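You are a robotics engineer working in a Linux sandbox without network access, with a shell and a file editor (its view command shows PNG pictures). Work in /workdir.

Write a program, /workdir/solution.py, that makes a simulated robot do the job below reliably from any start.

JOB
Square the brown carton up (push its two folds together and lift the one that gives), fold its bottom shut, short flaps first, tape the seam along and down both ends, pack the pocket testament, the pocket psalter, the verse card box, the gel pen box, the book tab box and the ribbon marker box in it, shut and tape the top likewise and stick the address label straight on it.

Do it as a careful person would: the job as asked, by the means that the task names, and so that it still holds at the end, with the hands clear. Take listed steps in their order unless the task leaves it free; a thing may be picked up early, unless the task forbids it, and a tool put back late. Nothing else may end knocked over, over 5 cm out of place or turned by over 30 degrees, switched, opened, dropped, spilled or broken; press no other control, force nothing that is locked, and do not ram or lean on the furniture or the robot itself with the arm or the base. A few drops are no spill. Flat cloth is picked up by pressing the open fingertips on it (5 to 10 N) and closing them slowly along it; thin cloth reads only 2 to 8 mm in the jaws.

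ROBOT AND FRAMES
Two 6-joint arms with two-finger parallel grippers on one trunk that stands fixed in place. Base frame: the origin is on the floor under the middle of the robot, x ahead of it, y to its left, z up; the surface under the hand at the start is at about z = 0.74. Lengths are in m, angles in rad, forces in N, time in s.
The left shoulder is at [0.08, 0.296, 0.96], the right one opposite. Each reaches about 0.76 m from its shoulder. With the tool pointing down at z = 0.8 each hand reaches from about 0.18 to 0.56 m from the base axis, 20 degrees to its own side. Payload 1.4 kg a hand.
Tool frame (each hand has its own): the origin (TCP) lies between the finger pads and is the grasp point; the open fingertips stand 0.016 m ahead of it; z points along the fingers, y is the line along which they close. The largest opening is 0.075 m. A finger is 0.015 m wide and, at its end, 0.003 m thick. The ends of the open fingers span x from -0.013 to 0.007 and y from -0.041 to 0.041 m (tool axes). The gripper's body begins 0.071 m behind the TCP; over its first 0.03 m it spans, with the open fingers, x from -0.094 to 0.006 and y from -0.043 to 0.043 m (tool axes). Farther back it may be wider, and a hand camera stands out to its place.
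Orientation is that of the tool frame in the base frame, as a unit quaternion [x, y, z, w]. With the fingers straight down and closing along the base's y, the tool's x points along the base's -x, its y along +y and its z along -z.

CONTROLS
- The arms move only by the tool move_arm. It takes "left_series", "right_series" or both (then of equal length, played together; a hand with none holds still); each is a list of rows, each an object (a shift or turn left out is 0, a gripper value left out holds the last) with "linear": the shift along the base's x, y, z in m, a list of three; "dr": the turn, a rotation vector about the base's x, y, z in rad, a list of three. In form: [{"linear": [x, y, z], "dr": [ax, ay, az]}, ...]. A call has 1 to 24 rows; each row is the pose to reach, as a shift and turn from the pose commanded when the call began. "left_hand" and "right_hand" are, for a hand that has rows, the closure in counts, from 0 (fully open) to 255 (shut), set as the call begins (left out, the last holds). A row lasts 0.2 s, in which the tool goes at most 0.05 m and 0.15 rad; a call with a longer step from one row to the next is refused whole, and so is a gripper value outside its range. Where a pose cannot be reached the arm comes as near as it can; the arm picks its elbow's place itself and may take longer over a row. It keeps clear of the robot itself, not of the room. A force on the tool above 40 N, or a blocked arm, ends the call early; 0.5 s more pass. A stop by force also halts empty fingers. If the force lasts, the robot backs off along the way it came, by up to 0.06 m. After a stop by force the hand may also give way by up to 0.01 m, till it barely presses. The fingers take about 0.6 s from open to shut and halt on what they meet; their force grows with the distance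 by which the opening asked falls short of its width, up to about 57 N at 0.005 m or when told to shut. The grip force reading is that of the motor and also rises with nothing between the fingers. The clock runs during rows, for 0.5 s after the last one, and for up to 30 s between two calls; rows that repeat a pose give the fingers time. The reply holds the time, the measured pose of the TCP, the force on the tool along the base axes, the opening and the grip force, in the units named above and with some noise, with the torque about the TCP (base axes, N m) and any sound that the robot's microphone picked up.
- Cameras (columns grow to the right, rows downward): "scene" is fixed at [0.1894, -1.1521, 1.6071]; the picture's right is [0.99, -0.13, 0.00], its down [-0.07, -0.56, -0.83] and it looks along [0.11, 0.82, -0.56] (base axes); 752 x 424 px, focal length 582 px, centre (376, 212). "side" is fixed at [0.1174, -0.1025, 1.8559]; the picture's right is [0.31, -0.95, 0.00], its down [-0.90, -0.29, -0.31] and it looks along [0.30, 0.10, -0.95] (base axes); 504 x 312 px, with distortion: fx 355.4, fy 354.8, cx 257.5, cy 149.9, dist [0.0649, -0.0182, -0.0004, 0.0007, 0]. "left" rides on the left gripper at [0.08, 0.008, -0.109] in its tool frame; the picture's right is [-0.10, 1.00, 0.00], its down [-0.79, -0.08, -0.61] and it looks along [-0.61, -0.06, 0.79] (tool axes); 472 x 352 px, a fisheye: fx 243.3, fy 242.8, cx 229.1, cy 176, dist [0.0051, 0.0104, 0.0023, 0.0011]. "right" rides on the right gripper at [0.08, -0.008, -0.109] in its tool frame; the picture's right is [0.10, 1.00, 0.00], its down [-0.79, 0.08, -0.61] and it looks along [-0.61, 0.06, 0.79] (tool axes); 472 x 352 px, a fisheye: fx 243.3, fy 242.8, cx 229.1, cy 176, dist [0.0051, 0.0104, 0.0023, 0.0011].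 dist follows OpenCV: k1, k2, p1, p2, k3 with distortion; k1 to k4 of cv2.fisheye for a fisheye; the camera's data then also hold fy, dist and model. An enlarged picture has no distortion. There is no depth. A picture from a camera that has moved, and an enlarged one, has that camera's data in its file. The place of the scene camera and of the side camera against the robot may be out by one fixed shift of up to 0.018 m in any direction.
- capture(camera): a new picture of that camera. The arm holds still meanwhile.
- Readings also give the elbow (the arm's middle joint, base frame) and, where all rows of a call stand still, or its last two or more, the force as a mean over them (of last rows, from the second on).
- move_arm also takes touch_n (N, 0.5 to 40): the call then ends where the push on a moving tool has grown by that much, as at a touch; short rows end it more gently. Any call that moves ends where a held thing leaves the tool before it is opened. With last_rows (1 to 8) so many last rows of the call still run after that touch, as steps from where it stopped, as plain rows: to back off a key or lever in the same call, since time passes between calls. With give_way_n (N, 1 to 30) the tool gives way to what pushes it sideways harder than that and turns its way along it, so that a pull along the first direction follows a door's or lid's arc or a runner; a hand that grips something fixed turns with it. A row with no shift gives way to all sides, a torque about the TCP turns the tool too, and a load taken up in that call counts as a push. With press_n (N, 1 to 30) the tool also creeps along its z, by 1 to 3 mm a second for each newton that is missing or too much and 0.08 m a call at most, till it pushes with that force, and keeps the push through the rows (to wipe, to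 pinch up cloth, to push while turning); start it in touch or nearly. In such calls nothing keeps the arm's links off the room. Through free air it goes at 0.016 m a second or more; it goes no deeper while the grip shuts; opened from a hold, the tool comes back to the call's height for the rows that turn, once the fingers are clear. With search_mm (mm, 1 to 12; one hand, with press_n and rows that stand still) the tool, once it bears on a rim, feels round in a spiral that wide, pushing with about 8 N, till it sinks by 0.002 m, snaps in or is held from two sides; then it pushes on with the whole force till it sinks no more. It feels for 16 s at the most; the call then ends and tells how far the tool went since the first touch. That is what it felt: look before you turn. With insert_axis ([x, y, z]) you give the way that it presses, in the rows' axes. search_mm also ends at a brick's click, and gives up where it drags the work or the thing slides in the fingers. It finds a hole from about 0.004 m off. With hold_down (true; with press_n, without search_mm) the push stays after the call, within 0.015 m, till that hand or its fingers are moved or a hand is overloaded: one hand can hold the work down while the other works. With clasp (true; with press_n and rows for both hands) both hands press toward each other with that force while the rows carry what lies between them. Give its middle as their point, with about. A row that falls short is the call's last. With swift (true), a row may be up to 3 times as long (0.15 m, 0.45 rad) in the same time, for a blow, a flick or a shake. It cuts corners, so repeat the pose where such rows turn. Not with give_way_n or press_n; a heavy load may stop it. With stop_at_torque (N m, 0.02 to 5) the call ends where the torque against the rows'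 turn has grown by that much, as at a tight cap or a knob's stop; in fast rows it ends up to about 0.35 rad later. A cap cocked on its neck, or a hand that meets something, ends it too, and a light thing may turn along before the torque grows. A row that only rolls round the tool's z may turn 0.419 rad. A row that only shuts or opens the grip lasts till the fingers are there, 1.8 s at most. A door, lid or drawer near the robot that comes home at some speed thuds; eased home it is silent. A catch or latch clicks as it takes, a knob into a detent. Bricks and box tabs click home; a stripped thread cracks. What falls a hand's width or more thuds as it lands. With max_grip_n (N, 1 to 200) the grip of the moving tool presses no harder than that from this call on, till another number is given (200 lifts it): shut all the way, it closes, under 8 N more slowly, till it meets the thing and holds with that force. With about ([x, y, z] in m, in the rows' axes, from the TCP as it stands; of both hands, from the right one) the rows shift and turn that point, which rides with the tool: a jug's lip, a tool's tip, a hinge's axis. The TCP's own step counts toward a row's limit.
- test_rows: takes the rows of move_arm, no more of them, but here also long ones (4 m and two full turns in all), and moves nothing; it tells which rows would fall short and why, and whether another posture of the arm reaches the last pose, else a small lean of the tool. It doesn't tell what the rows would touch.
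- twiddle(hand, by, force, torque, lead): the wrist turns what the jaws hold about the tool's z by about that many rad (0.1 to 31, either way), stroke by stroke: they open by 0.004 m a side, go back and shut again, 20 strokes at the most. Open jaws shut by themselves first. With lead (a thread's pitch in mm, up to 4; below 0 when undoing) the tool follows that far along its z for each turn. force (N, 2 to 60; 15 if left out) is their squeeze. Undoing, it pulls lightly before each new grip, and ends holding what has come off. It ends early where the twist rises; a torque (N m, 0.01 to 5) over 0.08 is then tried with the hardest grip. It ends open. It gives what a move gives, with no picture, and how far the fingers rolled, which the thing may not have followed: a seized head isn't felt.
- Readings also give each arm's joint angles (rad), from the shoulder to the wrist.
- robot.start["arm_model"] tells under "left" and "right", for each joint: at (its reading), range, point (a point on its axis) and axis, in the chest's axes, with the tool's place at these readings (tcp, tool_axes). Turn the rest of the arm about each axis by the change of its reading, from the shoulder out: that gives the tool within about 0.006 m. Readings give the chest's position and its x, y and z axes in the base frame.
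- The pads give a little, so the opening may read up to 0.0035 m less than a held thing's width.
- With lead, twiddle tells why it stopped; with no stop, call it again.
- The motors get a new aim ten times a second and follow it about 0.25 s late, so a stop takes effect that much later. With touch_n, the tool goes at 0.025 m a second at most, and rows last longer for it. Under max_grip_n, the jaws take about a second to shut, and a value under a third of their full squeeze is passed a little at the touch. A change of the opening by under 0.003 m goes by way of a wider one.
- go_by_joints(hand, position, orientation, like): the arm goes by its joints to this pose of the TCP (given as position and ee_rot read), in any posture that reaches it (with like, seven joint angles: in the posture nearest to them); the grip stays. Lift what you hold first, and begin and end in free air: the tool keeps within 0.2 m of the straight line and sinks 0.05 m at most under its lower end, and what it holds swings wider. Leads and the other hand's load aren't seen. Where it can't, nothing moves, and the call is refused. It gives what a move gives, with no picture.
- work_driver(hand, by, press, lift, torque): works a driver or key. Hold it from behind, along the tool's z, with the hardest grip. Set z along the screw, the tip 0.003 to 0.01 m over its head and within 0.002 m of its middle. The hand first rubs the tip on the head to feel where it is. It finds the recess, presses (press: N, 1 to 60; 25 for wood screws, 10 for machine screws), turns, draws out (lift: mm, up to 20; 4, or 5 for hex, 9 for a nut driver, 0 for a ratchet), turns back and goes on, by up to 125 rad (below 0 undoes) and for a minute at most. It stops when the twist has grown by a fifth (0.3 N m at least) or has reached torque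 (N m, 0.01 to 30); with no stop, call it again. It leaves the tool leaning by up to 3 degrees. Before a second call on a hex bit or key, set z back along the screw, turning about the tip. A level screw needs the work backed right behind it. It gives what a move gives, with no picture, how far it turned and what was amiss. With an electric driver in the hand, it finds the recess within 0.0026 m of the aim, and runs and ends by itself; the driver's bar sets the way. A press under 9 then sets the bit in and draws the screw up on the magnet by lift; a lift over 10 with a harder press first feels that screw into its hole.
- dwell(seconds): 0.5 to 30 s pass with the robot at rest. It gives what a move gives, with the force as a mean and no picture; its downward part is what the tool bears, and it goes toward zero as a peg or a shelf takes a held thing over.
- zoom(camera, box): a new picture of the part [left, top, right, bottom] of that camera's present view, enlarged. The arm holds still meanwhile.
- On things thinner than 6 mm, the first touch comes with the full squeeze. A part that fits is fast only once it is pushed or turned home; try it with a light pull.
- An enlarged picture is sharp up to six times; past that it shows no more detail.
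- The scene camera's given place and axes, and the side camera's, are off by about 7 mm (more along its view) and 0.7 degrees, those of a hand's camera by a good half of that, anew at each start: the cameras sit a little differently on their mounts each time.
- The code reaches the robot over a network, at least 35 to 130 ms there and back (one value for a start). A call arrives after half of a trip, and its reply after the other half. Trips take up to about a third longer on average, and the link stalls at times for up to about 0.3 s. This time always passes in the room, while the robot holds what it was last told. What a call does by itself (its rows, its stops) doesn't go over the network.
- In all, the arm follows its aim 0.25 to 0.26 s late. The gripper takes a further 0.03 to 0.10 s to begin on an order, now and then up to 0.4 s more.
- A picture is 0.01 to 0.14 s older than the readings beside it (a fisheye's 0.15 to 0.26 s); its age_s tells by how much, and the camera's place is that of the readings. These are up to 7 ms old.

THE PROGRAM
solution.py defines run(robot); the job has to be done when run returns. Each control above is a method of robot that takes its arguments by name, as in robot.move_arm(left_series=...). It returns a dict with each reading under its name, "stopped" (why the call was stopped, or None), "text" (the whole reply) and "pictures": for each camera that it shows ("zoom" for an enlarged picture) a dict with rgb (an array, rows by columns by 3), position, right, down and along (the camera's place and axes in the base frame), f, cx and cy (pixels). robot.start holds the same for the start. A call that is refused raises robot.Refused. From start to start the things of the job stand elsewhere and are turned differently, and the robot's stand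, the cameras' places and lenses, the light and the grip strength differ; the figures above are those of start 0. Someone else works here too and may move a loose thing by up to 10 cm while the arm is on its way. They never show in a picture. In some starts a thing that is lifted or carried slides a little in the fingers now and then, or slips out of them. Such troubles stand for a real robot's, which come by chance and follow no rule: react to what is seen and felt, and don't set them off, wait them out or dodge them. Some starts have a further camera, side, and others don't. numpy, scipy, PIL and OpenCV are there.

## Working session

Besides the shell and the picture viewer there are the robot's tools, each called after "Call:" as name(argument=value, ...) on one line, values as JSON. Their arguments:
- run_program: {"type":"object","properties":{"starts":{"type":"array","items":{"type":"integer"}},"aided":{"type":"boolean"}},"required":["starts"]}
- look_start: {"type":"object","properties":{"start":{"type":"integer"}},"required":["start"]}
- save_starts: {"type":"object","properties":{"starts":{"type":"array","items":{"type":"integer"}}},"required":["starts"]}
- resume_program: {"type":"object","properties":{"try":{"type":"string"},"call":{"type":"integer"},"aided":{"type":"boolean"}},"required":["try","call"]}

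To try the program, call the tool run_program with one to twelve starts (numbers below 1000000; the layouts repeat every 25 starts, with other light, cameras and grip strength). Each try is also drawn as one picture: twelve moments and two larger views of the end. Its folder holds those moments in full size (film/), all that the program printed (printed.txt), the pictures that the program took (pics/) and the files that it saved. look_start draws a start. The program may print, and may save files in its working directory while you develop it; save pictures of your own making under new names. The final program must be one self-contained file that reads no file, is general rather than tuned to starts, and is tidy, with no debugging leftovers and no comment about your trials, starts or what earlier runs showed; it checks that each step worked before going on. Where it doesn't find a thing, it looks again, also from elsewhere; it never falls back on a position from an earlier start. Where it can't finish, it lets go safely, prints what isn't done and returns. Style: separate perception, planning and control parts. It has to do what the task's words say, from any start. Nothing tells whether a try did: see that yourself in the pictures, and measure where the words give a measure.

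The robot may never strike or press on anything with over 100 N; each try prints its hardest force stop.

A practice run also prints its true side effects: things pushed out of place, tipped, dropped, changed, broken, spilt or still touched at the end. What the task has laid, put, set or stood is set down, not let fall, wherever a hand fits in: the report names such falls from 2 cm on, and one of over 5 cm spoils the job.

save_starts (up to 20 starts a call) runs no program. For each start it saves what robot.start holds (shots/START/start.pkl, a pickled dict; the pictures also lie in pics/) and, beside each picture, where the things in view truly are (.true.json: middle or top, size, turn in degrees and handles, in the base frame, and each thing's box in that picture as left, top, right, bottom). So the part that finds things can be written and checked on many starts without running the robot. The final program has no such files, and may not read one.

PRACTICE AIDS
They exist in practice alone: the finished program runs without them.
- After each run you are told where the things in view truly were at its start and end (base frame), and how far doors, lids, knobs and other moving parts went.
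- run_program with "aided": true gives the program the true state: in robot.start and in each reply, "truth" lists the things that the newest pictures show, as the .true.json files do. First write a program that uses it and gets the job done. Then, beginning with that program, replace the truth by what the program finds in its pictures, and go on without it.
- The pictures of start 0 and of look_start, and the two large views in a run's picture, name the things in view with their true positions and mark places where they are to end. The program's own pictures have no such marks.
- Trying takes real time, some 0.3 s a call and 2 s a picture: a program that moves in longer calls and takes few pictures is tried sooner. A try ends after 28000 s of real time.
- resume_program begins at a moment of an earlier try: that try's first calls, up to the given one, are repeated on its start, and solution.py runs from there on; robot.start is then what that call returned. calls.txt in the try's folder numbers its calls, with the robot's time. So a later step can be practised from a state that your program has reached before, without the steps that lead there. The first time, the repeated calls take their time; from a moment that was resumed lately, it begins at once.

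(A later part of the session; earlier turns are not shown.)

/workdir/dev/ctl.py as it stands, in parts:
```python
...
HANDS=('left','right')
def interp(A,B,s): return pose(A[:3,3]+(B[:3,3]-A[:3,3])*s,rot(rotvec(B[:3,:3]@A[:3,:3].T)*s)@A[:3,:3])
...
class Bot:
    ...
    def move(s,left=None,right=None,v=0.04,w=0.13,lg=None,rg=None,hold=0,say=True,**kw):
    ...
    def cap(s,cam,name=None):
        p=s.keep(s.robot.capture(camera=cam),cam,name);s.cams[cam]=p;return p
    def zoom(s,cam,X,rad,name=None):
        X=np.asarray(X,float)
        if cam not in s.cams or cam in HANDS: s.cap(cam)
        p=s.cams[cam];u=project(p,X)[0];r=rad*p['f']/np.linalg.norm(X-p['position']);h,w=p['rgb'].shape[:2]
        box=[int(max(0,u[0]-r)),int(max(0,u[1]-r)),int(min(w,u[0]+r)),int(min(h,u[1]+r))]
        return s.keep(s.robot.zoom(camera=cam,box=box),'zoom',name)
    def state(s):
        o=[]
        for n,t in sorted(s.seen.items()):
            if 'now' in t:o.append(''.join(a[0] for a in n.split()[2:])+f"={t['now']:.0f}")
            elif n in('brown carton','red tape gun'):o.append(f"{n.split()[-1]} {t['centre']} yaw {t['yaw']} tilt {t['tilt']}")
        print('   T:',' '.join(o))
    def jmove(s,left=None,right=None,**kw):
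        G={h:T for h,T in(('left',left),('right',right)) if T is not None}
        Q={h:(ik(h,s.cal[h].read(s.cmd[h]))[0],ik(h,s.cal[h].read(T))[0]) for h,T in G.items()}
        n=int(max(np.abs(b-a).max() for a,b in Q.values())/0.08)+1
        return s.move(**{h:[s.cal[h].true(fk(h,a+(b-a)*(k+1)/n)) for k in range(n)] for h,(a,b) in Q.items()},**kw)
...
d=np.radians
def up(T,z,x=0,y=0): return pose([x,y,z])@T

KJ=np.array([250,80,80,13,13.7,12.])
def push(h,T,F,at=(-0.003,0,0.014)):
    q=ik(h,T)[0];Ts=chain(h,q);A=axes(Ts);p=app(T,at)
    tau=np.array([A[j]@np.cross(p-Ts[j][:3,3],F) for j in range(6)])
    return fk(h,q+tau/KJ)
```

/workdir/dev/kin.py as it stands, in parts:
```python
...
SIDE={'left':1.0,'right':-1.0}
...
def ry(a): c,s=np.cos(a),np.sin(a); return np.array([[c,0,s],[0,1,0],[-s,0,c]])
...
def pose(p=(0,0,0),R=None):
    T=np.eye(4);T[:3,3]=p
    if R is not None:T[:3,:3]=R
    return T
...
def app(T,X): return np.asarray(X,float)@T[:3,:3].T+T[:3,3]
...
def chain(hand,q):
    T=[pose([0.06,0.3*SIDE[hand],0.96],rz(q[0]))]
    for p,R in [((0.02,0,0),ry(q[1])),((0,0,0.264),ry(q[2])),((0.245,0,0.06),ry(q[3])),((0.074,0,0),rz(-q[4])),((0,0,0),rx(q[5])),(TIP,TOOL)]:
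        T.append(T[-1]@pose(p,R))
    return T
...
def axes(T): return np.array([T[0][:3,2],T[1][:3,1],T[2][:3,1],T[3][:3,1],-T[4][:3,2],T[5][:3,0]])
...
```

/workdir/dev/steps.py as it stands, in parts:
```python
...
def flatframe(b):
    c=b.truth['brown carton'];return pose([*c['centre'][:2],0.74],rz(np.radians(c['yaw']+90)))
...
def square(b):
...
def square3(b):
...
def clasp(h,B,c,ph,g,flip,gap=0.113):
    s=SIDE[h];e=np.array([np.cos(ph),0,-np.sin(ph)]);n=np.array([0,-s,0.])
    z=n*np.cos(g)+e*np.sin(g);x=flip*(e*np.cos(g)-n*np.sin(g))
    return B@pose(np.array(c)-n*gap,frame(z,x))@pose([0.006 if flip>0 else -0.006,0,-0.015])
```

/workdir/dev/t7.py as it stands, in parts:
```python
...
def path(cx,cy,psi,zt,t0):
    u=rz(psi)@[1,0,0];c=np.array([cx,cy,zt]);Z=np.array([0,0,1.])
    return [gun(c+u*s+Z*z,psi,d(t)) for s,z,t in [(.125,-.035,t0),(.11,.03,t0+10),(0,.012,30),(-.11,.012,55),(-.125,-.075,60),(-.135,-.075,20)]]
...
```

Call:
run_program(starts=[4,10], aided=true)

```text
start 4: the program ran to its end; ended at 41 s after 18 calls; force stops 1, the hardest at 45 N; side effects: none; picture: runs/024_start4/film.png
truly, at the start (base frame, m): brown carton middle [0.387, 0.07, 0.742], turned -90.0 degrees; pocket testament middle [0.297, 0.255, 0.752], turned -87.0 degrees; brown carton inside top [0.342, 0.07, 0.818], turned -90.0 degrees; pocket psalter middle [0.25, 0.361, 0.749], turned -111.0 degrees; verse card box middle [0.409, 0.355, 0.752], turned -36.0 degrees; gel pen box middle [0.519, 0.295, 0.751], turned 179.0 degrees; book tab box middle [0.69, 0.284, 0.75], turned 89.0 degrees; ribbon marker box middle [0.592, 0.285, 0.75], turned -178.0 degrees; address label middle [0.335, -0.425, 0.815], turned -90.0 degrees; brown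 carton back bottom flap middle [0.298, -0.08, 0.751], turned to 0.0 degrees (shut 90.0, open 0.0); brown carton right bottom flap middle [0.302, -0.115, 0.744], turned to -0.0 degrees (shut 90.0, open 0.0); brown carton front bottom flap middle [0.298, 0.07, 0.742], turned to 0.0 degrees (shut 90.0, open 0.0); brown carton back wall middle [0.387, -0.08, 0.751], turned to 178.0 degrees (shut 90.0, open 0.0); brown carton left bottom flap middle [0.302, 0.105, 0.748], turned to 0.0 degrees (shut 90.0, open 0.0); brown carton right wall middle [0.387, -0.115, 0.744], turned to 2.0 degrees (shut 90.0, open 0.0); brown carton left wall middle [0.387, 0.105, 0.748], turned to 2.0 degrees (shut 90.0, open 0.0)
truly, at the end (base frame, m): brown carton middle [0.372, -0.02, 0.742], turned -94.0 degrees; pocket testament middle [0.297, 0.255, 0.752], turned -87.0 degrees; brown carton inside top [0.327, -0.016, 0.818], turned -94.0 degrees; pocket psalter middle [0.25, 0.361, 0.749], turned -111.0 degrees; verse card box middle [0.409, 0.355, 0.752], turned -36.0 degrees; gel pen box middle [0.519, 0.295, 0.751], turned 179.0 degrees; book tab box middle [0.69, 0.284, 0.75], turned 89.0 degrees; ribbon marker box middle [0.592, 0.285, 0.75], turned -178.0 degrees; address label middle [0.335, -0.425, 0.815], turned -90.0 degrees; brown carton back wall middle [0.372, -0.021, 0.895], turned to 90.5 degrees (shut 90.0, open 0.0); brown carton right wall middle [0.363, -0.132, 0.819], turned to 89.5 degrees (shut 90.0, open 0.0); brown carton back top flap middle [0.46, -0.028, 0.895], turned to 0.0 degrees (shut 90.0, open 0.0); brown carton right top flap middle [0.448, -0.138, 0.818], turned to -0.0 degrees (shut 90.0, open 0.0); brown carton back bottom flap middle [0.283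, -0.014, 0.895], turned to 0.0 degrees (shut 90.0, open 0.0); brown carton right bottom flap middle [0.279, -0.125, 0.818], turned to -0.0 degrees (shut 90.0, open 0.0); brown carton left wall middle [0.38, 0.091, 0.819], turned to 89.5 degrees (shut 90.0, open 0.0)
truly, parts that move: brown carton back bottom flap turns from 90 (shut) to 0 (open) degrees: 0 at the start, 0 to 0 on the way, 0 at the end; brown carton right bottom flap turns from 90 (shut) to 0 (open) degrees: -0 at the start, -0 to -0 on the way, -0 at the end; brown carton front bottom flap turns from 90 (shut) to 0 (open) degrees: 0 at the start, 0 to 0 on the way, 0 at the end; brown carton back wall turns from 90 (shut) to 0 (open) degrees: 178 at the start, 45 to 178 on the way, 90.5 at the end; brown carton left bottom flap turns from 90 (shut) to 0 (open) degrees: 0 at the start, 0 to 0 on the way, 0 at the end; brown carton right wall turns from 90 (shut) to 0 (open) degrees: 2 at the start, 2 to 135 on the way, 89.5 at the end; brown carton left wall turns from 90 (shut) to 0 (open) degrees: 2 at the start, 2 to 129 on the way, 89.5 at the end; brown carton left top flap turns from 90 (shut) to 0 (open) degrees: 0 at the start, 0 to 1.7 on the way, 1.7 at the end
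crack 20
   T: carton [0.387, 0.074, 0.742] yaw -91.0 tilt 0 bw=158 lbf=0 ltf=0 lw=22 rbf=-0 rtf=-0 rw=22
   T: carton [0.387, 0.074, 0.742] yaw -91.0 tilt 0 bw=158 lbf=0 ltf=0 lw=22 rtf=-0 rw=22 gun [0.426, -0.282, 0.769] yaw 3.0 tilt 0
   T: carton [0.387, 0.074, 0.742] yaw -91.0 tilt 0 bw=158 lbf=0 ltf=0 lw=22 rbf=-0 rtf=-0 rw=22
#13 t=27.5 l p=[0.3888 0.1231 0.7554] e=[-0.6  7.  -2.1] er=[ 2.  -0.2 -0.1] F=[0.1 6.7 6.3] w=0.0003
#13 t=27.5 r p=[ 0.3885 -0.0683  0.9059] e=[-3.  -9.4 -3.1] er=[-2.5  0.3 -0. ] F=[-4.6 -6.6 -1. ] w=0.0504
   T: carton [0.39, 0.004, 0.748] yaw -91.0 tilt 2 bw=81 lbf=0 ltf=2 lw=99 rbf=-0 rtf=-0 rw=99
#14 t=30.9 r p=[ 0.3721 -0.0706  0.8661] e=[ 4.7 10.8  7.3] er=[ 3.4 -0.4 -0.6] F=[-1.7 -1.1  5.2] w=0.0504
   T: carton [0.37, -0.053, 0.742] yaw -96.0 tilt 0 bw=51 lbf=0 ltf=2 lw=129 rbf=-0 rtf=-0 rw=129
   T: carton [0.369, -0.054, 0.742] yaw -95.0 tilt 0 bbf=0 btf=0 bw=50 ftf=0 rbf=-0 rtf=-0 rw=130
#16 t=36.7 r p=[ 0.3655 -0.0136  0.863 ] e=[ -7.4 -11.4  35.8] er=[3.1 2.6 0.2] F=[-0.5 -2.8  6.6] w=0.05
   TEXT ['stopped in row 13 (right hand): the force on the tool passed its limit at 45 N (the readings are from after the stop); the commanded pose is now the measured one']
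   T: carton [0.36, -0.011, 0.742] yaw -97.0 tilt 0 bbf=0 btf=0 bw=45 ftf=0 rbf=-0 rtf=-0 rw=135
#17 t=39.7 r p=[ 0.3827 -0.0929  0.8929] e=[-4.1  2.8 -2.4] er=[1.  1.1 0.1] F=[3.2 3.2 1.9] w=0.0504
   T: carton [0.372, -0.02, 0.742] yaw -94.0 tilt 0 bbf=0 btf=0 bw=73 ftf=0 rbf=-0 rtf=-0 rw=107
   T: carton [0.372, -0.02, 0.742] yaw -94.0 tilt 0 bbf=0 btf=0 bw=90 lw=90 rbf=-0 rtf=-0 rw=90

start 10: the program ran to its end; ended at 40 s after 18 calls; force stops 1, the hardest at 50 N; side effects: none; picture: runs/024_start10/film.png
truly, at the start (base frame, m): brown carton middle [0.387, -0.009, 0.742], turned -100.0 degrees; pocket testament middle [0.304, 0.186, 0.752], turned -78.0 degrees; brown carton inside top [0.343, -0.001, 0.818], turned -100.0 degrees; pocket psalter middle [0.255, 0.299, 0.749], turned 80.0 degrees; verse card box middle [0.423, 0.167, 0.752], turned -91.0 degrees; gel pen box middle [0.547, 0.259, 0.751], turned -179.0 degrees; book tab box middle [0.431, 0.303, 0.75], turned -149.0 degrees; ribbon marker box middle [0.648, 0.311, 0.75], turned -68.0 degrees; address label middle [0.446, -0.493, 0.815], turned -92.0 degrees; brown carton back bottom flap middle [0.274, -0.142, 0.751], turned to 0.0 degrees (shut 90.0, open 0.0); brown carton front bottom flap middle [0.3, 0.006, 0.742], turned to 0.0 degrees (shut 90.0, open 0.0); brown carton left bottom flap middle [0.309, 0.04, 0.748], turned to 0.0 degrees (shut 90.0, open 0.0); brown carton right bottom flap middle [0.272, -0.177, 0.744], turned to -0.0 degrees (shut 90.0, open 0.0); brown carton back wall middle [0.362, -0.157, 0.751], turned to 178.0 degrees (shut 90.0, open 0.0); brown carton left wall middle [0.393, 0.026, 0.748], turned to 2.0 degrees (shut 90.0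, open 0.0); brown carton right wall middle [0.356, -0.192, 0.744], turned to 2.0 degrees (shut 90.0, open 0.0)
truly, at the end (base frame, m): brown carton middle [0.374, -0.067, 0.742], turned -94.0 degrees; pocket testament middle [0.304, 0.186, 0.752], turned -78.0 degrees; brown carton inside top [0.33, -0.063, 0.818], turned -94.0 degrees; pocket psalter middle [0.255, 0.299, 0.749], turned 80.0 degrees; verse card box middle [0.423, 0.167, 0.752], turned -91.0 degrees; gel pen box middle [0.547, 0.259, 0.751], turned -179.0 degrees; book tab box middle [0.431, 0.303, 0.75], turned -149.0 degrees; ribbon marker box middle [0.648, 0.311, 0.75], turned -68.0 degrees; address label middle [0.446, -0.493, 0.815], turned -92.0 degrees; brown carton back wall middle [0.374, -0.07, 0.895], turned to 91.3 degrees (shut 90.0, open 0.0); brown carton right wall middle [0.366, -0.18, 0.819], turned to 88.7 degrees (shut 90.0, open 0.0); brown carton back top flap middle [0.462, -0.076, 0.895], turned to 0.0 degrees (shut 90.0, open 0.0); brown carton right top flap middle [0.45, -0.186, 0.818], turned to -0.0 degrees (shut 90.0, open 0.0); brown carton back bottom flap middle [0.285, -0.063, 0.895], turned to 0.0 degrees (shut 90.0, open 0.0); brown carton right bottom flap middle [0.281, -0.173, 0.818], turned to -0.0 degrees (shut 90.0, open 0.0); brown carton left wall middle [0.382, 0.043, 0.819], turned to 88.7 degrees (shut 90.0, open 0.0)
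truly, parts that move: brown carton back bottom flap turns from 90 (shut) to 0 (open) degrees: 0 at the start, 0 to 0 on the way, 0 at the end; brown carton front bottom flap turns from 90 (shut) to 0 (open) degrees: 0 at the start, 0 to 0.3 on the way, 0.3 at the end; brown carton left bottom flap turns from 90 (shut) to 0 (open) degrees: 0 at the start, 0 to 0 on the way, 0 at the end; brown carton right bottom flap turns from 90 (shut) to 0 (open) degrees: -0 at the start, -0 to -0 on the way, -0 at the end; brown carton back wall turns from 90 (shut) to 0 (open) degrees: 178 at the start, 45 to 178 on the way, 91.3 at the end; brown carton left wall turns from 90 (shut) to 0 (open) degrees: 2 at the start, 2 to 127.4 on the way, 88.7 at the end; brown carton right wall turns from 90 (shut) to 0 (open) degrees: 2 at the start, 2 to 135 on the way, 88.7 at the end; brown carton left top flap turns from 90 (shut) to 0 (open) degrees: 0 at the start, 0 to 1.8 on the way, 1.4 at the end
crack 20
   T: carton [0.389, -0.008, 0.742] yaw -100.0 tilt 0 bw=152 lbf=0 ltf=0 lw=28 rbf=-0 rtf=-0 rw=28
   T: carton [0.389, -0.008, 0.742] yaw -100.0 tilt 0 bw=157 fbf=0 lbf=0 ltf=0 lw=23 rtf=-0 rw=23
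   T: carton [0.389, -0.008, 0.742] yaw -100.0 tilt 0 bw=157 lbf=0 ltf=0 lw=23 rbf=-0 rtf=-0 rw=23
#13 t=26.9 l p=[0.3912 0.0728 0.7557] e=[ 0.3  6.5 -2.3] er=[1.6 0.1 0. ] F=[-2.8  6.5  4.8] w=0.0002
#13 t=26.9 r p=[ 0.3876 -0.1162  0.9033] e=[-2.9 -9.6 -3.7] er=[-2.7  0.4 -0.3] F=[-1.8 -6.2  1. ] w=0.0502
   T: carton [0.391, -0.051, 0.747] yaw -91.0 tilt 2 bw=77 lbf=0 ltf=2 lw=103 rbf=-0 rtf=-0 rw=103
#14 t=29.9 r p=[ 0.3718 -0.1189  0.8693] e=[4.  8.3 6.5] er=[ 3.  -0.5 -0.7] F=[-2.4 -0.8  5.4] w=0.0502
   T: carton [0.372, -0.099, 0.742] yaw -95.0 tilt 0 bw=53 lbf=0 ltf=1 lw=127 rbf=-0 rtf=-0 rw=127
   T: carton [0.371, -0.1, 0.742] yaw -95.0 tilt 0 bbf=0 btf=0 bw=52 ftf=0 rbf=-0 rtf=-0 rw=128
#16 t=35.6 r p=[ 0.3668 -0.0609  0.8638] e=[ -5.4 -11.6  32.7] er=[2.3 1.3 0.3] F=[-3.2 -3.7  5.8] w=0.0495
   TEXT ['stopped in row 13 (right hand): the force on the tool passed its limit at 50 N (the readings are from after the stop); the commanded pose is now the measured one']
   T: carton [0.364, -0.059, 0.742] yaw -97.0 tilt 0 bbf=0 btf=0 bw=45 ftf=0 rbf=-0 rtf=-0 rw=135
#17 t=38.4 r p=[ 0.3813 -0.1416  0.895 ] e=[-5.5  2.9 -0.7] er=[0.4 1.6 0.3] F=[1.8 1.1 1. ] w=0.0499
   T: carton [0.374, -0.067, 0.742] yaw -94.0 tilt 0 bbf=0 btf=0 bw=75 lw=105 rbf=-0 rtf=-0 rw=105
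   T: carton [0.374, -0.067, 0.742] yaw -94.0 tilt 0 bbf=0 btf=0 bw=91 lw=89 rbf=-0 rtf=-0 rw=89
```

```bash
cd /workdir; cat > dev/t10.py <<'E'
from ctl import *
import matplotlib
E
python3 -c "import matplotlib" 2>&1; cat > dev/t10.py <<'E'
from ctl import *
L=[]
for f in sorted(glob.glob('/workdir/runs/*/log.pkl')): L+=pickle.load(open(f,'rb'))
X=[];Y=[]
for h,qc,qm,F,M in L:
    Ts=chain(h,qm);A=axes(Ts);p=Ts[-1][:3,3]
    tau=np.array([A[j]@(np.cross(p-Ts[j][:3,3],F)+M) for j in range(6)])
    X.append(qm-qc);Y.append(tau)
X=np.array(X);Y=np.array(Y);print(len(X))
im=np.full((600,1200,3),255,np.uint8)
for j in range(6):
    x=X[:,j];y=Y[:,j];sx=np.percentile(abs(x),97)*1.3;sy=abs(y).max()
    ox,oy=200+400*(j%3),150+300*(j//3)
    cv2.line(im,(ox-190,oy),(ox+190,oy),(200,200,200));cv2.line(im,(ox,oy-140),(ox,oy+140),(200,200,200))
    for a,b in zip(x,y):
        if abs(a)<sx:cv2.circle(im,(int(ox+a/sx*190),int(oy-b/sy*140)),2,(200,0,0),-1)
    cv2.putText(im,f'J{j+1} x{np.degrees(sx):.1f}deg y{sy:.1f}Nm',(ox-190,oy-125),0,.5,(0,0,0))
cv2.imwrite('/workdir/view/a.png',im)
E
cd dev; python3 t10.py
```

```text
Traceback (most recent call last):
  File "<string>", line 1, in <module>
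    import matplotlib
ModuleNotFoundError: No module named 'matplotlib'
726
```

View /workdir/view/a.png

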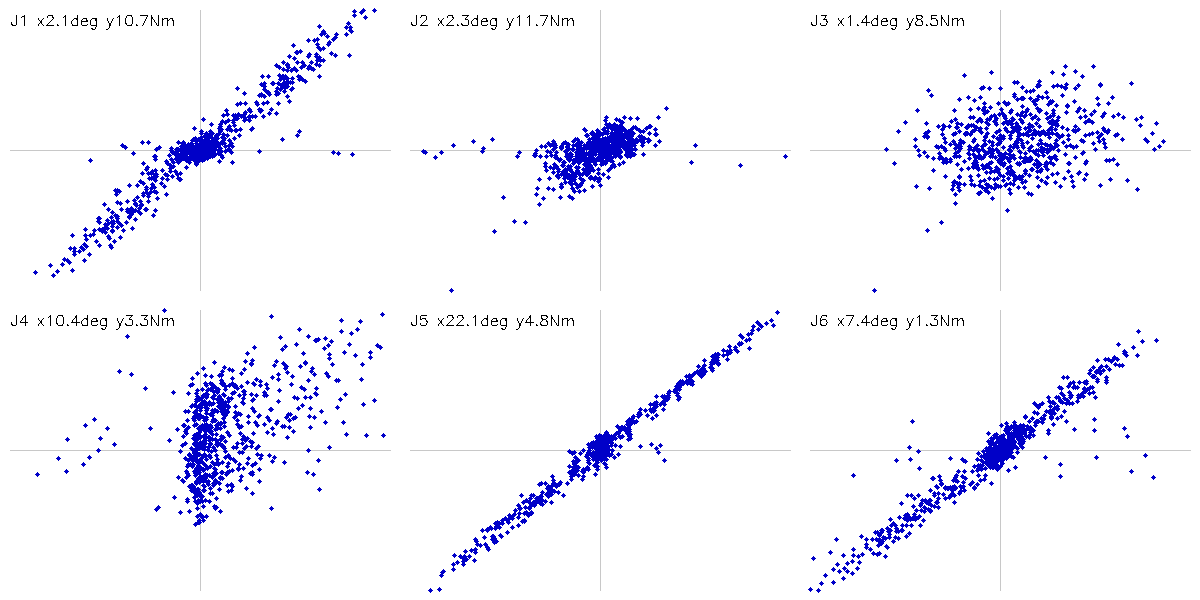

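```bash
cd /workdir; sed -i 's/KJ=np.array(\[250,80,80,13,13.7,12.\])/KJ=np.array([280,280,280,13.5,13.5,12.])/' dev/ctl.py
cat > solution.py <<'E'
import sys; sys.path.insert(0,'/workdir/dev')
from steps import *
def run(robot):
    b=Bot(robot,10)
    square(b);square3(b)
    C=flatframe(b)
    def look(n):
        b.zoom('scene',app(C,[0,0,0.13]),0.28,n);b.state()
    look('sq')
    if b.truth['brown carton back wall']['now']>100:return
    B=C@pose([0,0,0.078]);c=[0,0,0.03]
    par={'left':(25,35,-1),'right':(25,35,-1)}
    def hands(B,gap=0.113,F=0):
        return {h:push(h,clasp(h,B,c,d(par[h][0]),d(par[h][1]),par[h][2],gap),-SIDE[h]*F*B[:3,1]) for h in HANDS}
    b.move(right=up(b.cmd['right'],0,y=-0.12),say=False)
    b.jmove(**hands(up(B,0.05),0.16),lg=60,rg=60,say=False)
    b.move(**hands(B,0.125));look('pre')
    b.move(**hands(B,F=6),v=0.006,hold=2);b.state()
    P=[hands(up(B,z)@pose(R=ry(d(t))),F=6) for t,z in ((0,.03),(15,.06),(30,.075),(45,.085),(60,.085),(75,.08),(90,.06))]
    b.move(**{h:[p[h] for p in P] for h in HANDS},v=0.015,w=0.08,hold=1);look('turned')
    B2=up(B,0.047)@pose(R=ry(d(90)))
    b.move(**hands(B2,F=6),v=0.004,hold=1);b.state()
    b.move(**hands(B2,0.14),v=0.01,hold=1,say=False);look('free')
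E
```

```text
(no output)
```

Call:
run_program(starts=[10], aided=true)

```text
start 10: the program ran to its end; ended at 59 s after 31 calls; force stops 0; side effects: none; picture: runs/025_start10/film.png
truly, at the start (base frame, m): brown carton middle [0.387, -0.009, 0.742], turned -100.0 degrees; pocket testament middle [0.304, 0.186, 0.752], turned -78.0 degrees; brown carton inside top [0.343, -0.001, 0.818], turned -100.0 degrees; pocket psalter middle [0.255, 0.299, 0.749], turned 80.0 degrees; verse card box middle [0.423, 0.167, 0.752], turned -91.0 degrees; gel pen box middle [0.547, 0.259, 0.751], turned -179.0 degrees; book tab box middle [0.431, 0.303, 0.75], turned -149.0 degrees; ribbon marker box middle [0.648, 0.311, 0.75], turned -68.0 degrees; address label middle [0.446, -0.493, 0.815], turned -92.0 degrees; brown carton back bottom flap middle [0.274, -0.142, 0.751], turned to 0.0 degrees (shut 90.0, open 0.0); brown carton front bottom flap middle [0.3, 0.006, 0.742], turned to 0.0 degrees (shut 90.0, open 0.0); brown carton left bottom flap middle [0.309, 0.04, 0.748], turned to 0.0 degrees (shut 90.0, open 0.0); brown carton right bottom flap middle [0.272, -0.177, 0.744], turned to -0.0 degrees (shut 90.0, open 0.0); brown carton back wall middle [0.362, -0.157, 0.751], turned to 178.0 degrees (shut 90.0, open 0.0); brown carton left wall middle [0.393, 0.026, 0.748], turned to 2.0 degrees (shut 90.0, open 0.0); brown carton right wall middle [0.356, -0.192, 0.744], turned to 2.0 degrees (shut 90.0, open 0.0)
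truly, at the end (base frame, m): brown carton middle [0.309, -0.049, 0.866], turned -90.0 degrees; pocket testament middle [0.304, 0.186, 0.752], turned -78.0 degrees; brown carton inside top [0.386, -0.049, 0.911], turned -90.0 degrees; pocket psalter middle [0.255, 0.299, 0.749], turned 80.0 degrees; verse card box middle [0.423, 0.167, 0.752], turned -91.0 degrees; gel pen box middle [0.547, 0.259, 0.751], turned -179.0 degrees; book tab box middle [0.431, 0.303, 0.75], turned -149.0 degrees; ribbon marker box middle [0.648, 0.311, 0.75], turned -68.0 degrees; address label middle [0.446, -0.493, 0.815], turned -92.0 degrees; brown carton left wall middle [0.386, 0.063, 0.866], turned to 90.1 degrees (shut 90.0, open 0.0); brown carton right wall middle [0.386, -0.161, 0.866], turned to 90.1 degrees (shut 90.0, open 0.0); brown carton right bottom flap middle [0.386, -0.161, 0.951], turned to -0.0 degrees (shut 90.0, open 0.0); brown carton left bottom flap middle [0.386, 0.063, 0.951], turned to 0.0 degrees (shut 90.0, open 0.0); brown carton left top flap middle [0.386, 0.062, 0.782], turned to 1.4 degrees (shut 90.0, open 0.0); brown carton right top flap middle [0.386, -0.161, 0.782], turned to -0.0 degrees (shut 90.0, open 0.0); brown carton back wall middle [0.462, -0.049, 0.866], turned to 89.9 degrees (shut 90.0, open 0.0)
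truly, parts that move: brown carton back bottom flap turns from 90 (shut) to 0 (open) degrees: 0 at the start, 0 to 0 on the way, 0 at the end; brown carton front bottom flap turns from 90 (shut) to 0 (open) degrees: 0 at the start, 0 to 0 on the way, 0 at the end; brown carton left bottom flap turns from 90 (shut) to 0 (open) degrees: 0 at the start, 0 to 0 on the way, 0 at the end; brown carton right bottom flap turns from 90 (shut) to 0 (open) degrees: -0 at the start, -0 to -0 on the way, -0 at the end; brown carton back wall turns from 90 (shut) to 0 (open) degrees: 178 at the start, 45 to 178 on the way, 89.9 at the end; brown carton left wall turns from 90 (shut) to 0 (open) degrees: 2 at the start, 2 to 135 on the way, 90.1 at the end; brown carton right wall turns from 90 (shut) to 0 (open) degrees: 2 at the start, 2 to 135 on the way, 90.1 at the end; brown carton left top flap turns from 90 (shut) to 0 (open) degrees: 0 at the start, 0 to 2.3 on the way, 1.4 at the end
-0.9] er=[2.2 0.5 0.2] F=[ 1.  11.6 10.5] w=0.0002
#13 t=26.9 r p=[ 0.3865 -0.1154  0.9017] e=[-3.  -8.8 -4. ] er=[-2.4  0.5 -0. ] F=[-3.7 -5.9  0.4] w=0.05
   T: carton [0.387, -0.044, 0.745] yaw -90.0 tilt 1 bw=79 lbf=0 ltf=2 lw=101 rbf=-0 rtf=-0 rw=101
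#14 t=28.9 r p=[ 0.3863 -0.1148  0.8947] e=[ 5.4  8.3 11.1] er=[ 3.2 -1.4  0.1] F=[-0.2 -5.  15.4] w=0.0508
   T: carton [0.386, -0.046, 0.743] yaw -90.0 tilt 1 bw=76 lbf=0 ltf=2 lw=104 rbf=-0 rtf=-0 rw=104
   T: carton [0.386, -0.047, 0.742] yaw -90.0 tilt 0 bbf=0 btf=0 bw=75 lw=105 rbf=-0 rtf=-0 rw=105
#16 t=34.0 r p=[ 0.3858 -0.0414  0.8614] e=[ 3.2  0.8 10.6] er=[ 1.6 -0.7  0.1] F=[-1.7 -7.7 17.8] w=0.0494
   T: carton [0.386, -0.047, 0.742] yaw -90.0 tilt 0 bbf=0 btf=0 bw=45 lw=135 rbf=-0 rtf=-0 rw=135
#17 t=36.6 r p=[ 0.3866 -0.1397  0.8992] e=[-1.2  4.6  1.9] er=[ 1.7  0.3 -0.3] F=[4.9 0.9 1.9] w=0.0497
   T: carton [0.385, -0.047, 0.742] yaw -90.0 tilt 0 bbf=0 btf=0 bw=85 lw=95 rbf=-0 rtf=-0 rw=95
   T: carton [0.385, -0.047, 0.742] yaw -90.0 tilt 0 bbf=0 btf=0 bw=100 lw=80 rbf=-0 rtf=-0 rw=80
   T: carton [0.385, -0.047, 0.742] yaw -90.0 tilt 0 bbf=0 btf=0 bw=100 lw=80 rbf=-0 rtf=-0 rw=80
#23 t=47.0 l p=[0.3826 0.0934 0.848 ] e=[ 1.  -0.3 -1.6] er=[-0.   0.  -0.3] F=[-1.   0.4  4.2] w=0.0573
#23 t=47.0 r p=[ 0.381  -0.1866  0.8504] e=[-0.7  1.1  0.8] er=[ 0.2 -0.4  0.2] F=[ 0.6 -2.7  3.1] w=0.0577
   T: carton [0.385, -0.044, 0.742] yaw -90.0 tilt 0 bw=96 lbf=0 ltf=1 lw=84 rbf=-0 rtf=-0 rw=84
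#25 t=48.6 l p=[0.3802 0.0814 0.8484] e=[ 4.2  3.8 -3.8] er=[0.6 0.2 1.2] F=[-0.8  8.1  1. ] w=0.0573
#25 t=48.6 r p=[ 0.379  -0.1753  0.8517] e=[ 3.1 -3.6 -0. ] er=[-0.1  0.  -1.1] F=[-1.  -6.6 -2.2] w=0.0577
   T: carton [0.386, -0.049, 0.742] yaw -91.0 tilt 0 bw=90 lbf=0 ltf=1 lw=90 rbf=-0 rtf=-0 rw=90
#27 t=55.2 l p=[0.4157 0.0816 0.8821] e=[-1.4  4.4 -4.2] er=[ 2.  -0.8 -0.2] F=[-5.   4.8  1.3] w=0.0573
#27 t=55.2 r p=[ 0.4183 -0.1752  0.882 ] e=[ 0.8 -4.  -3.8] er=[-1.1 -1.4  0.4] F=[-6.2 -4.7  1.4] w=0.0578
   T: carton [0.309, -0.051, 0.871] yaw -89.0 tilt 89 bw=89 lbf=0 ltf=1 lw=91 rbf=-0 rtf=-0 rw=91
#29 t=56.9 l p=[0.4177 0.0791 0.8783] e=[0.6 1.9 5. ] er=[-0.9  0.2  0.3] F=[-6.   8.9  6.7] w=0.0574
#29 t=56.9 r p=[ 0.4173 -0.1763  0.8707] e=[-0.3 -5.  -2.1] er=[-1.2 -0.8  0.3] F=[-1.8 -8.   5.1] w=0.0577
   T: carton [0.309, -0.05, 0.866] yaw -90.0 tilt 90 bw=90 lbf=0 ltf=1 lw=90 rbf=-0 rtf=-0 rw=90
   T: carton [0.309, -0.049, 0.866] yaw -90.0 tilt 90 bw=90 lbf=0 ltf=1 lw=90 rbf=-0 rtf=-0 rw=90
```

```bash
cd /workdir; tools/v 2 600; head -20 runs/025*/printed.txt | cut -c1-200
```

```text
crack 20
   T: carton [0.387, -0.007, 0.742] yaw -100.0 tilt 0 bw=152 lbf=0 ltf=0 lw=28 rbf=-0 rtf=-0 rw=28
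   T: carton [0.387, -0.007, 0.742] yaw -100.0 tilt 0 bw=157 fbf=0 lbf=0 ltf=0 lw=23 rtf=-0 rw=23
   T: carton [0.387, -0.007, 0.742] yaw -100.0 tilt 0 bw=157 lbf=0 ltf=0 lw=23 rbf=-0 rtf=-0 rw=23
#13 t=26.9 l p=[0.3872 0.0762 0.7553] e=[-1.3  8.9 -0.9] er=[2.2 0.5 0.2] F=[ 1.  11.6 10.5] w=0.0002
#13 t=26.9 r p=[ 0.3865 -0.1154  0.9017] e=[-3.  -8.8 -4. ] er=[-2.4  0.5 -0. ] F=[-3.7 -5.9  0.4] w=0.05
   T: carton [0.387, -0.044, 0.745] yaw -90.0 tilt 1 bw=79 lbf=0 ltf=2 lw=101 rbf=-0 rtf=-0 rw=101
#14 t=28.9 r p=[ 0.3863 -0.1148  0.8947] e=[ 5.4  8.3 11.1] er=[ 3.2 -1.4  0.1] F=[-0.2 -5.  15.4] w=0.0508
   T: carton [0.386, -0.046, 0.743] yaw -90.0 tilt 1 bw=76 lbf=0 ltf=2 lw=104 rbf=-0 rtf=-0 rw=104
   T: carton [0.386, -0.047, 0.742] yaw -90.0 tilt 0 bbf=0 btf=0 bw=75 lw=105 rbf=-0 rtf=-0 rw=105
#16 t=34.0 r p=[ 0.3858 -0.0414  0.8614] e=[ 3.2  0.8 10.6] er=[ 1.6 -0.7  0.1] F=[-1.7 -7.7 17.8] w=0.0494
   T: carton [0.386, -0.047, 0.742] yaw -90.0 tilt 0 bbf=0 btf=0 bw=45 lw=135 rbf=-0 rtf=-0 rw=135
#17 t=36.6 r p=[ 0.3866 -0.1397  0.8992] e=[-1.2  4.6  1.9] er=[ 1.7  0.3 -0.3] F=[4.9 0.9 1.9] w=0.0497
   T: carton [0.385, -0.047, 0.742] yaw -90.0 tilt 0 bbf=0 btf=0 bw=85 lw=95 rbf=-0 rtf=-0 rw=95
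   T: carton [0.385, -0.047, 0.742] yaw -90.0 tilt 0 bbf=0 btf=0 bw=100 lw=80 rbf=-0 rtf=-0 rw=80
   T: carton [0.385, -0.047, 0.742] yaw -90.0 tilt 0 bbf=0 btf=0 bw=100 lw=80 rbf=-0 rtf=-0 rw=80
#23 t=47.0 l p=[0.3826 0.0934 0.848 ] e=[ 1.  -0.3 -1.6] er=[-0.   0.  -0.3] F=[-1.   0.4  4.2] w=0.0573
#23 t=47.0 r p=[ 0.381  -0.1866  0.8504] e=[-0.7  1.1  0.8] er=[ 0.2 -0.4  0.2] F=[ 0.6 -2.7  3.1] w=0.0577
   T: carton [0.385, -0.044, 0.742] yaw -90.0 tilt 0 bw=96 lbf=0 ltf=1 lw=84 rbf=-0 rtf=-0 rw=84
#25 t=48.6 l p=[0.3802 0.0814 0.8484] e=[ 4.2  3.8 -3.8] er=[0.6 0.2 1.2] F=[-0.8  8.1  1. ] w=0.0573
```

View /workdir/view/a.png

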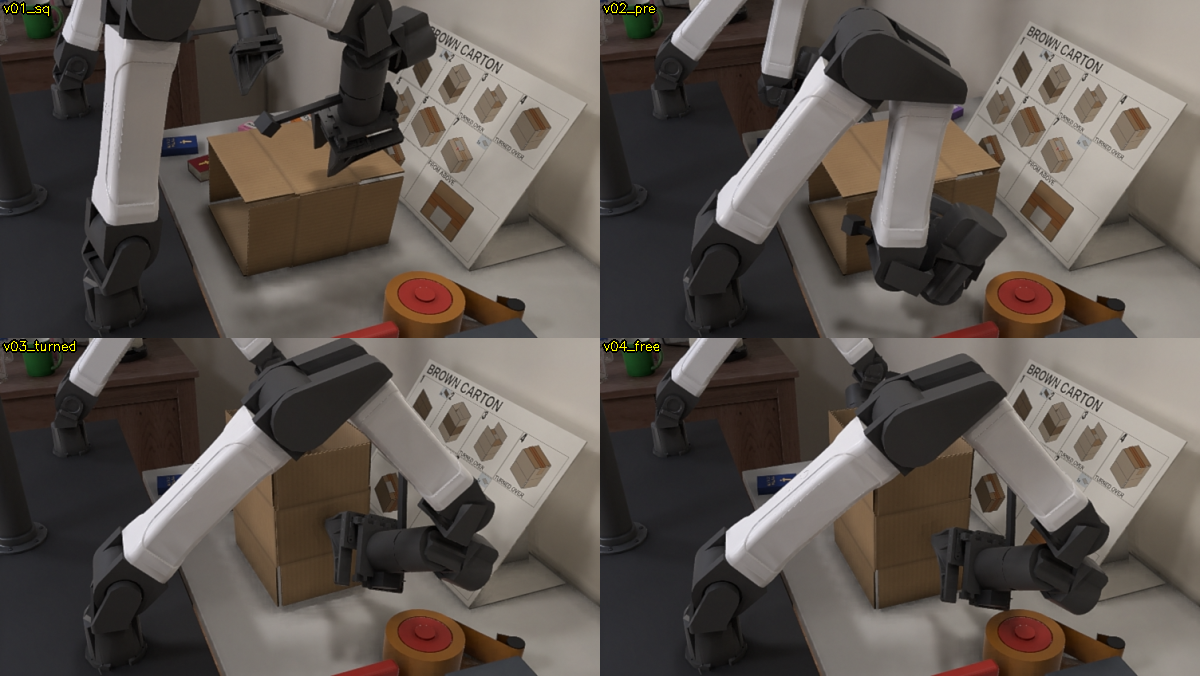

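```bash
cd /workdir
cat >> dev/steps.py <<'E'
def tip(p,R): return pose(p,R)@pose([0,0,-.015])
def shortflap(h,B,a,r=0.05,x=-0.035,t=None):
    # B: frame at the middle of the hinge plane; a: fold angle (deg)
    s=SIDE[h];t=np.interp(a,[0,90,150],[45,30,12]) if t is None else t;a=d(a)
    u=np.array([0,-s*np.sin(a),np.cos(a)]);n=np.array([0,s*np.cos(a),np.sin(a)])
    return B@tip(np.array([x,s*0.111,-0.003])+r*u+0.003*n,rx(d(-s*t))@ry(d(-12))@DOWN)
E
cat > solution.py <<'E'
import sys; sys.path.insert(0,'/workdir/dev')
from steps import *
def run(robot):
    b=Bot(robot,10,25,31)
    B=b.mem['B']=pose([0.386,-0.049,0.916])
    def look(n):
        b.zoom('scene',app(B,[0,0,0]),0.25,n);b.state()
    b.move(left=up(b.cmd['left'],0.02,y=0.03),right=up(b.cmd['right'],0.02,y=-0.03),lg=255,rg=255,say=False)
    b.jmove(**{h:up(shortflap(h,B,0),0,y=SIDE[h]*.03) for h in HANDS},say=False)
    b.move(**{h:shortflap(h,B,-5) for h in HANDS},hold=2);b.cap('scene');b.state()
    a0=0
    for a1 in (45,90,120,150):
        b.move(**{h:[shortflap(h,B,a) for a in range(a0,a1+1,15)] for h in HANDS},v=0.008,hold=3);look('f')
        b.move(**{h:[shortflap(h,B,a) for a in range(a1,max(a1-76,-1),-15)] for h in HANDS},v=0.015,say=False);b.state();a0=max(0,a1-75)
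E
```

```text
(no output)
```

Call:
resume_program(try="025_start10", call=31, aided=true)

```text
start 10: the program ran to its end; ended at 90 s after 17 calls; force stops 0; side effects: kit carton left bottom is still touched; kit carton right bottom is still touched; picture: runs/026_start10/film.png
truly, at the start (base frame, m): brown carton middle [0.387, -0.009, 0.742], turned -100.0 degrees; pocket testament middle [0.304, 0.186, 0.752], turned -78.0 degrees; brown carton inside top [0.343, -0.001, 0.818], turned -100.0 degrees; pocket psalter middle [0.255, 0.299, 0.749], turned 80.0 degrees; verse card box middle [0.423, 0.167, 0.752], turned -91.0 degrees; gel pen box middle [0.547, 0.259, 0.751], turned -179.0 degrees; book tab box middle [0.431, 0.303, 0.75], turned -149.0 degrees; ribbon marker box middle [0.648, 0.311, 0.75], turned -68.0 degrees; address label middle [0.446, -0.493, 0.815], turned -92.0 degrees; brown carton back bottom flap middle [0.274, -0.142, 0.751], turned to 0.0 degrees (shut 90.0, open 0.0); brown carton front bottom flap middle [0.3, 0.006, 0.742], turned to 0.0 degrees (shut 90.0, open 0.0); brown carton left bottom flap middle [0.309, 0.04, 0.748], turned to 0.0 degrees (shut 90.0, open 0.0); brown carton right bottom flap middle [0.272, -0.177, 0.744], turned to -0.0 degrees (shut 90.0, open 0.0); brown carton back wall middle [0.362, -0.157, 0.751], turned to 178.0 degrees (shut 90.0, open 0.0); brown carton left wall middle [0.393, 0.026, 0.748], turned to 2.0 degrees (shut 90.0, open 0.0); brown carton right wall middle [0.356, -0.192, 0.744], turned to 2.0 degrees (shut 90.0, open 0.0)
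truly, at the end (base frame, m): brown carton middle [0.309, -0.05, 0.866], turned -89.0 degrees; pocket testament middle [0.304, 0.186, 0.752], turned -78.0 degrees; brown carton inside top [0.386, -0.049, 0.911], turned -89.0 degrees; pocket psalter middle [0.255, 0.299, 0.749], turned 80.0 degrees; verse card box middle [0.423, 0.167, 0.752], turned -91.0 degrees; gel pen box middle [0.547, 0.259, 0.751], turned -179.0 degrees; book tab box middle [0.431, 0.303, 0.75], turned -149.0 degrees; ribbon marker box middle [0.648, 0.311, 0.75], turned -68.0 degrees; address label middle [0.446, -0.493, 0.815], turned -92.0 degrees; brown carton left bottom flap middle [0.384, 0.023, 0.919], turned to 80.6 degrees (shut 90.0, open 0.0); brown carton right bottom flap middle [0.388, -0.125, 0.921], turned to 78.7 degrees (shut 90.0, open 0.0); brown carton front bottom flap middle [0.31, -0.05, 0.955], turned to 0.7 degrees (shut 90.0, open 0.0); brown carton left wall middle [0.385, 0.061, 0.866], turned to 88.2 degrees (shut 90.0, open 0.0); brown carton right wall middle [0.388, -0.163, 0.866], turned to 88.2 degrees (shut 90.0, open 0.0); brown carton back bottom flap middle [0.463, -0.052, 0.955], turned to 0.0 degrees (shut 90.0, open 0.0); brown carton back wall middle [0.463, -0.052, 0.866], turned to 91.8 degrees (shut 90.0, open 0.0)
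truly, parts that move: brown carton back bottom flap turns from 90 (shut) to 0 (open) degrees: 0 at the start, 0 to 0 on the way, 0 at the end; brown carton front bottom flap turns from 90 (shut) to 0 (open) degrees: 0 at the start, 0 to 0.7 on the way, 0.7 at the end; brown carton left bottom flap turns from 90 (shut) to 0 (open) degrees: 0 at the start, 0 to 135.2 on the way, 80.6 at the end; brown carton right bottom flap turns from 90 (shut) to 0 (open) degrees: -0 at the start, -0 to 135.6 on the way, 78.7 at the end; brown carton back wall turns from 90 (shut) to 0 (open) degrees: 178 at the start, 45 to 178 on the way, 91.8 at the end; brown carton left wall turns from 90 (shut) to 0 (open) degrees: 2 at the start, 2 to 135 on the way, 88.2 at the end; brown carton right wall turns from 90 (shut) to 0 (open) degrees: 2 at the start, 2 to 135 on the way, 88.2 at the end; brown carton left top flap turns from 90 (shut) to 0 (open) degrees: 0 at the start, 0 to 2.3 on the way, 1.3 at the end
#35 t=68.1 l p=[0.3453 0.0794 0.9724] e=[-2.5 -0.3 -0.5] er=[-0.2  0.4 -0.6] F=[-3.   1.3  0.1] w=0.0002
#35 t=68.1 r p=[ 0.3471 -0.1785  0.9733] e=[-0.8 -0.8  0.4] er=[0.6 0.1 0.1] F=[ 3.3 -1.9  1.1] w=0.0002
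   T: carton [0.309, -0.05, 0.866] yaw -90.0 tilt 90 bbf=0 fbf=1 lbf=0 ltf=1 lw=90 rbf=-0 rw=90
#37 t=70.8 l p=[0.3457 0.0413 0.9605] e=[-2.2  3.6 -1.7] er=[ 0.7 -0.1 -0.4] F=[-3.9  6.3  1.3] w=0.0002
#37 t=70.8 r p=[ 0.3471 -0.1389  0.9614] e=[-0.7 -3.2 -0.7] er=[-0.6 -0.2  0. ] F=[-2.7 -5.4  2.7] w=0.0002
   T: carton [0.309, -0.051, 0.866] yaw -89.0 tilt 90 bbf=0 bw=91 fbf=1 lbf=46 lw=89 rbf=44 rw=89
   T: carton [0.309, -0.051, 0.866] yaw -89.0 tilt 90 bbf=0 fbf=1 lbf=21 ltf=1 lw=89 rbf=20 rw=89
#40 t=76.1 l p=[0.3472 0.0202 0.931 ] e=[-0.7  0.8  2.3] er=[-0.3 -0.1 -0.4] F=[0.6 2.6 5.5] w=0.0002
#40 t=76.1 r p=[ 0.3465 -0.117   0.9293] e=[-1.4  0.3  0.6] er=[0.1 0.2 0. ] F=[-3.4 -2.9  2.6] w=0.0002
   T: carton [0.31, -0.05, 0.866] yaw -89.0 tilt 90 bbf=0 bw=91 fbf=1 lbf=90 lw=89 rbf=90 rw=89
   T: carton [0.31, -0.05, 0.866] yaw -89.0 tilt 90 bbf=0 bw=91 fbf=1 lbf=47 lw=89 rbf=46 rw=89
#43 t=82.2 l p=[0.3499 0.0159 0.9092] e=[ 2.  -6.6  4.9] er=[-2.4 -0.3 -0.4] F=[-1.9  2.7  1.9] w=0.0002
#43 t=82.2 r p=[ 0.3473 -0.116   0.9087] e=[-0.6  4.4  4.4] er=[ 1.9 -0.1  0.4] F=[0.5 0.7 3.5] w=0.0002
   T: carton [0.31, -0.05, 0.866] yaw -89.0 tilt 90 bbf=0 bw=91 fbf=1 lbf=113 lw=89 rbf=112 rw=89
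   T: carton [0.31, -0.05, 0.866] yaw -89.0 tilt 90 bbf=0 bw=91 fbf=1 lbf=60 lw=89 rbf=60 rw=89
#46 t=88.4 l p=[0.3514 0.0261 0.8902] e=[  3.5 -11.3   4.6] er=[-3.3 -0.6  0.4] F=[-1.5 -1.   2.2] w=0.0002
#46 t=88.4 r p=[ 0.3493 -0.1252  0.8888] e=[ 1.4 10.3  3.2] er=[ 2.9 -0.1 -0. ] F=[0.7 1.7 1.4] w=0.0002
   T: carton [0.31, -0.05, 0.866] yaw -89.0 tilt 90 fbf=1 lbf=135 ltf=1 lw=89 rbf=136 rtf=-0 rw=89
   T: carton [0.309, -0.05, 0.866] yaw -89.0 tilt 90 bbf=0 bw=92 fbf=1 lbf=81 lw=88 rbf=79 rw=88
```

```bash
cd /workdir; tools/v 2 600
```

```text
(no output)
```

View /workdir/view/a.png

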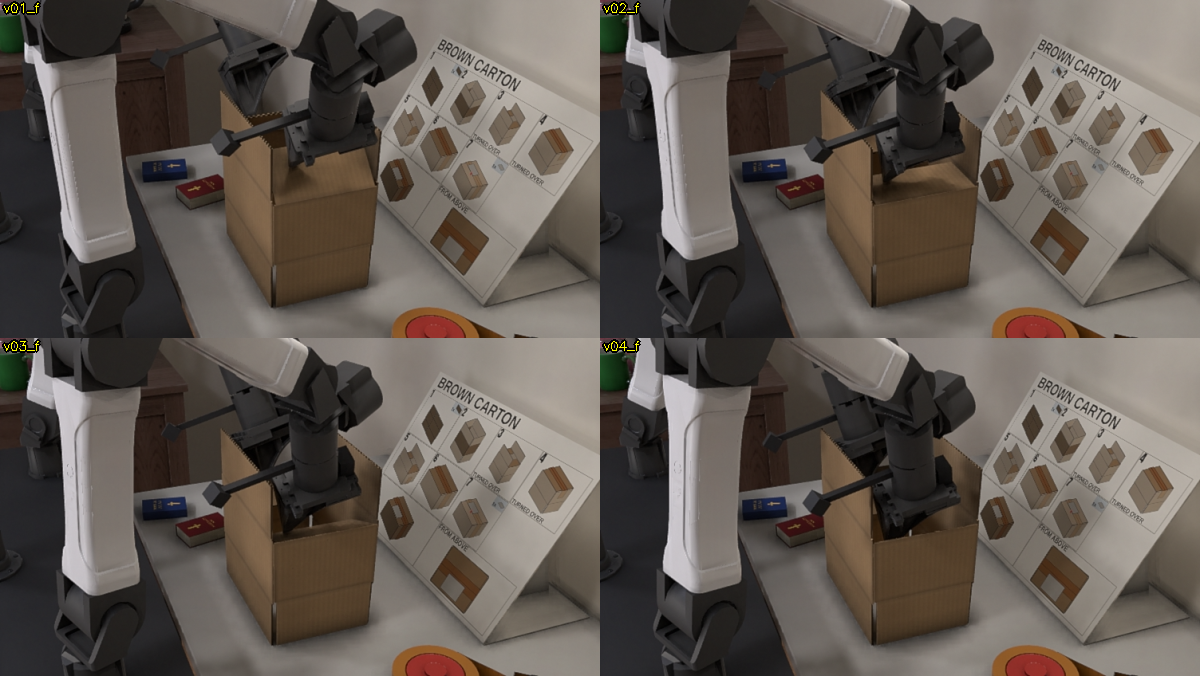

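```bash
cd /workdir; cat >> dev/steps.py <<'E'
def longflap(h,B,a,r=0.062,F=0):
    # left hand takes the near flap, right hand the far one
    s=SIDE[h];y=s*np.interp(a,[30,90],[0.005,0.05]);pit=25 if h=='left' else 5;a=d(a)
    u=np.array([s*np.sin(a),0,np.cos(a)]);n=np.array([-s*np.cos(a),0,np.sin(a)])
    T=B@tip(np.array([-s*0.0765,y,0])+r*u+(0.002+0.006*np.cos(a))*n,rx(d(-s*50))@ry(d(-pit))@DOWN)
    return push(h,T,-F*B[:3,:3]@n)
E
cat > solution.py <<'E'
import sys; sys.path.insert(0,'/workdir/dev')
from steps import *
def run(robot):
    b=Bot(robot,10,26,48)
    B=b.mem['B']
    b.cap('scene')
    def look(n):
        b.zoom('scene',app(B,[0,0,0]),0.25,n);b.state()
    b.move(**{h:[shortflap(h,B,30),up(shortflap(h,B,30),0.05)] for h in HANDS},say=False);look('rest')
    b.move(**{h:[up(longflap(h,B,-12),0.035),longflap(h,B,-12)] for h in HANDS},hold=2);look('pre')
    a0=0
    for a1 in (15,30,60,90):
        b.move(**{h:[longflap(h,B,a,F=min(a/10,3)) for a in range(a0,a1+1,15)] for h in HANDS},v=0.008,hold=3);b.state();a0=a1
        if a1 in(30,90):look('f')
        if b.seen['brown carton back bottom flap']['now']<a1-20:return
    b.move(**{h:[longflap(h,B,a) for a in range(90,-1,-15)] for h in HANDS},v=0.015,say=False);look('rel')
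E
```

```text
(no output)
```

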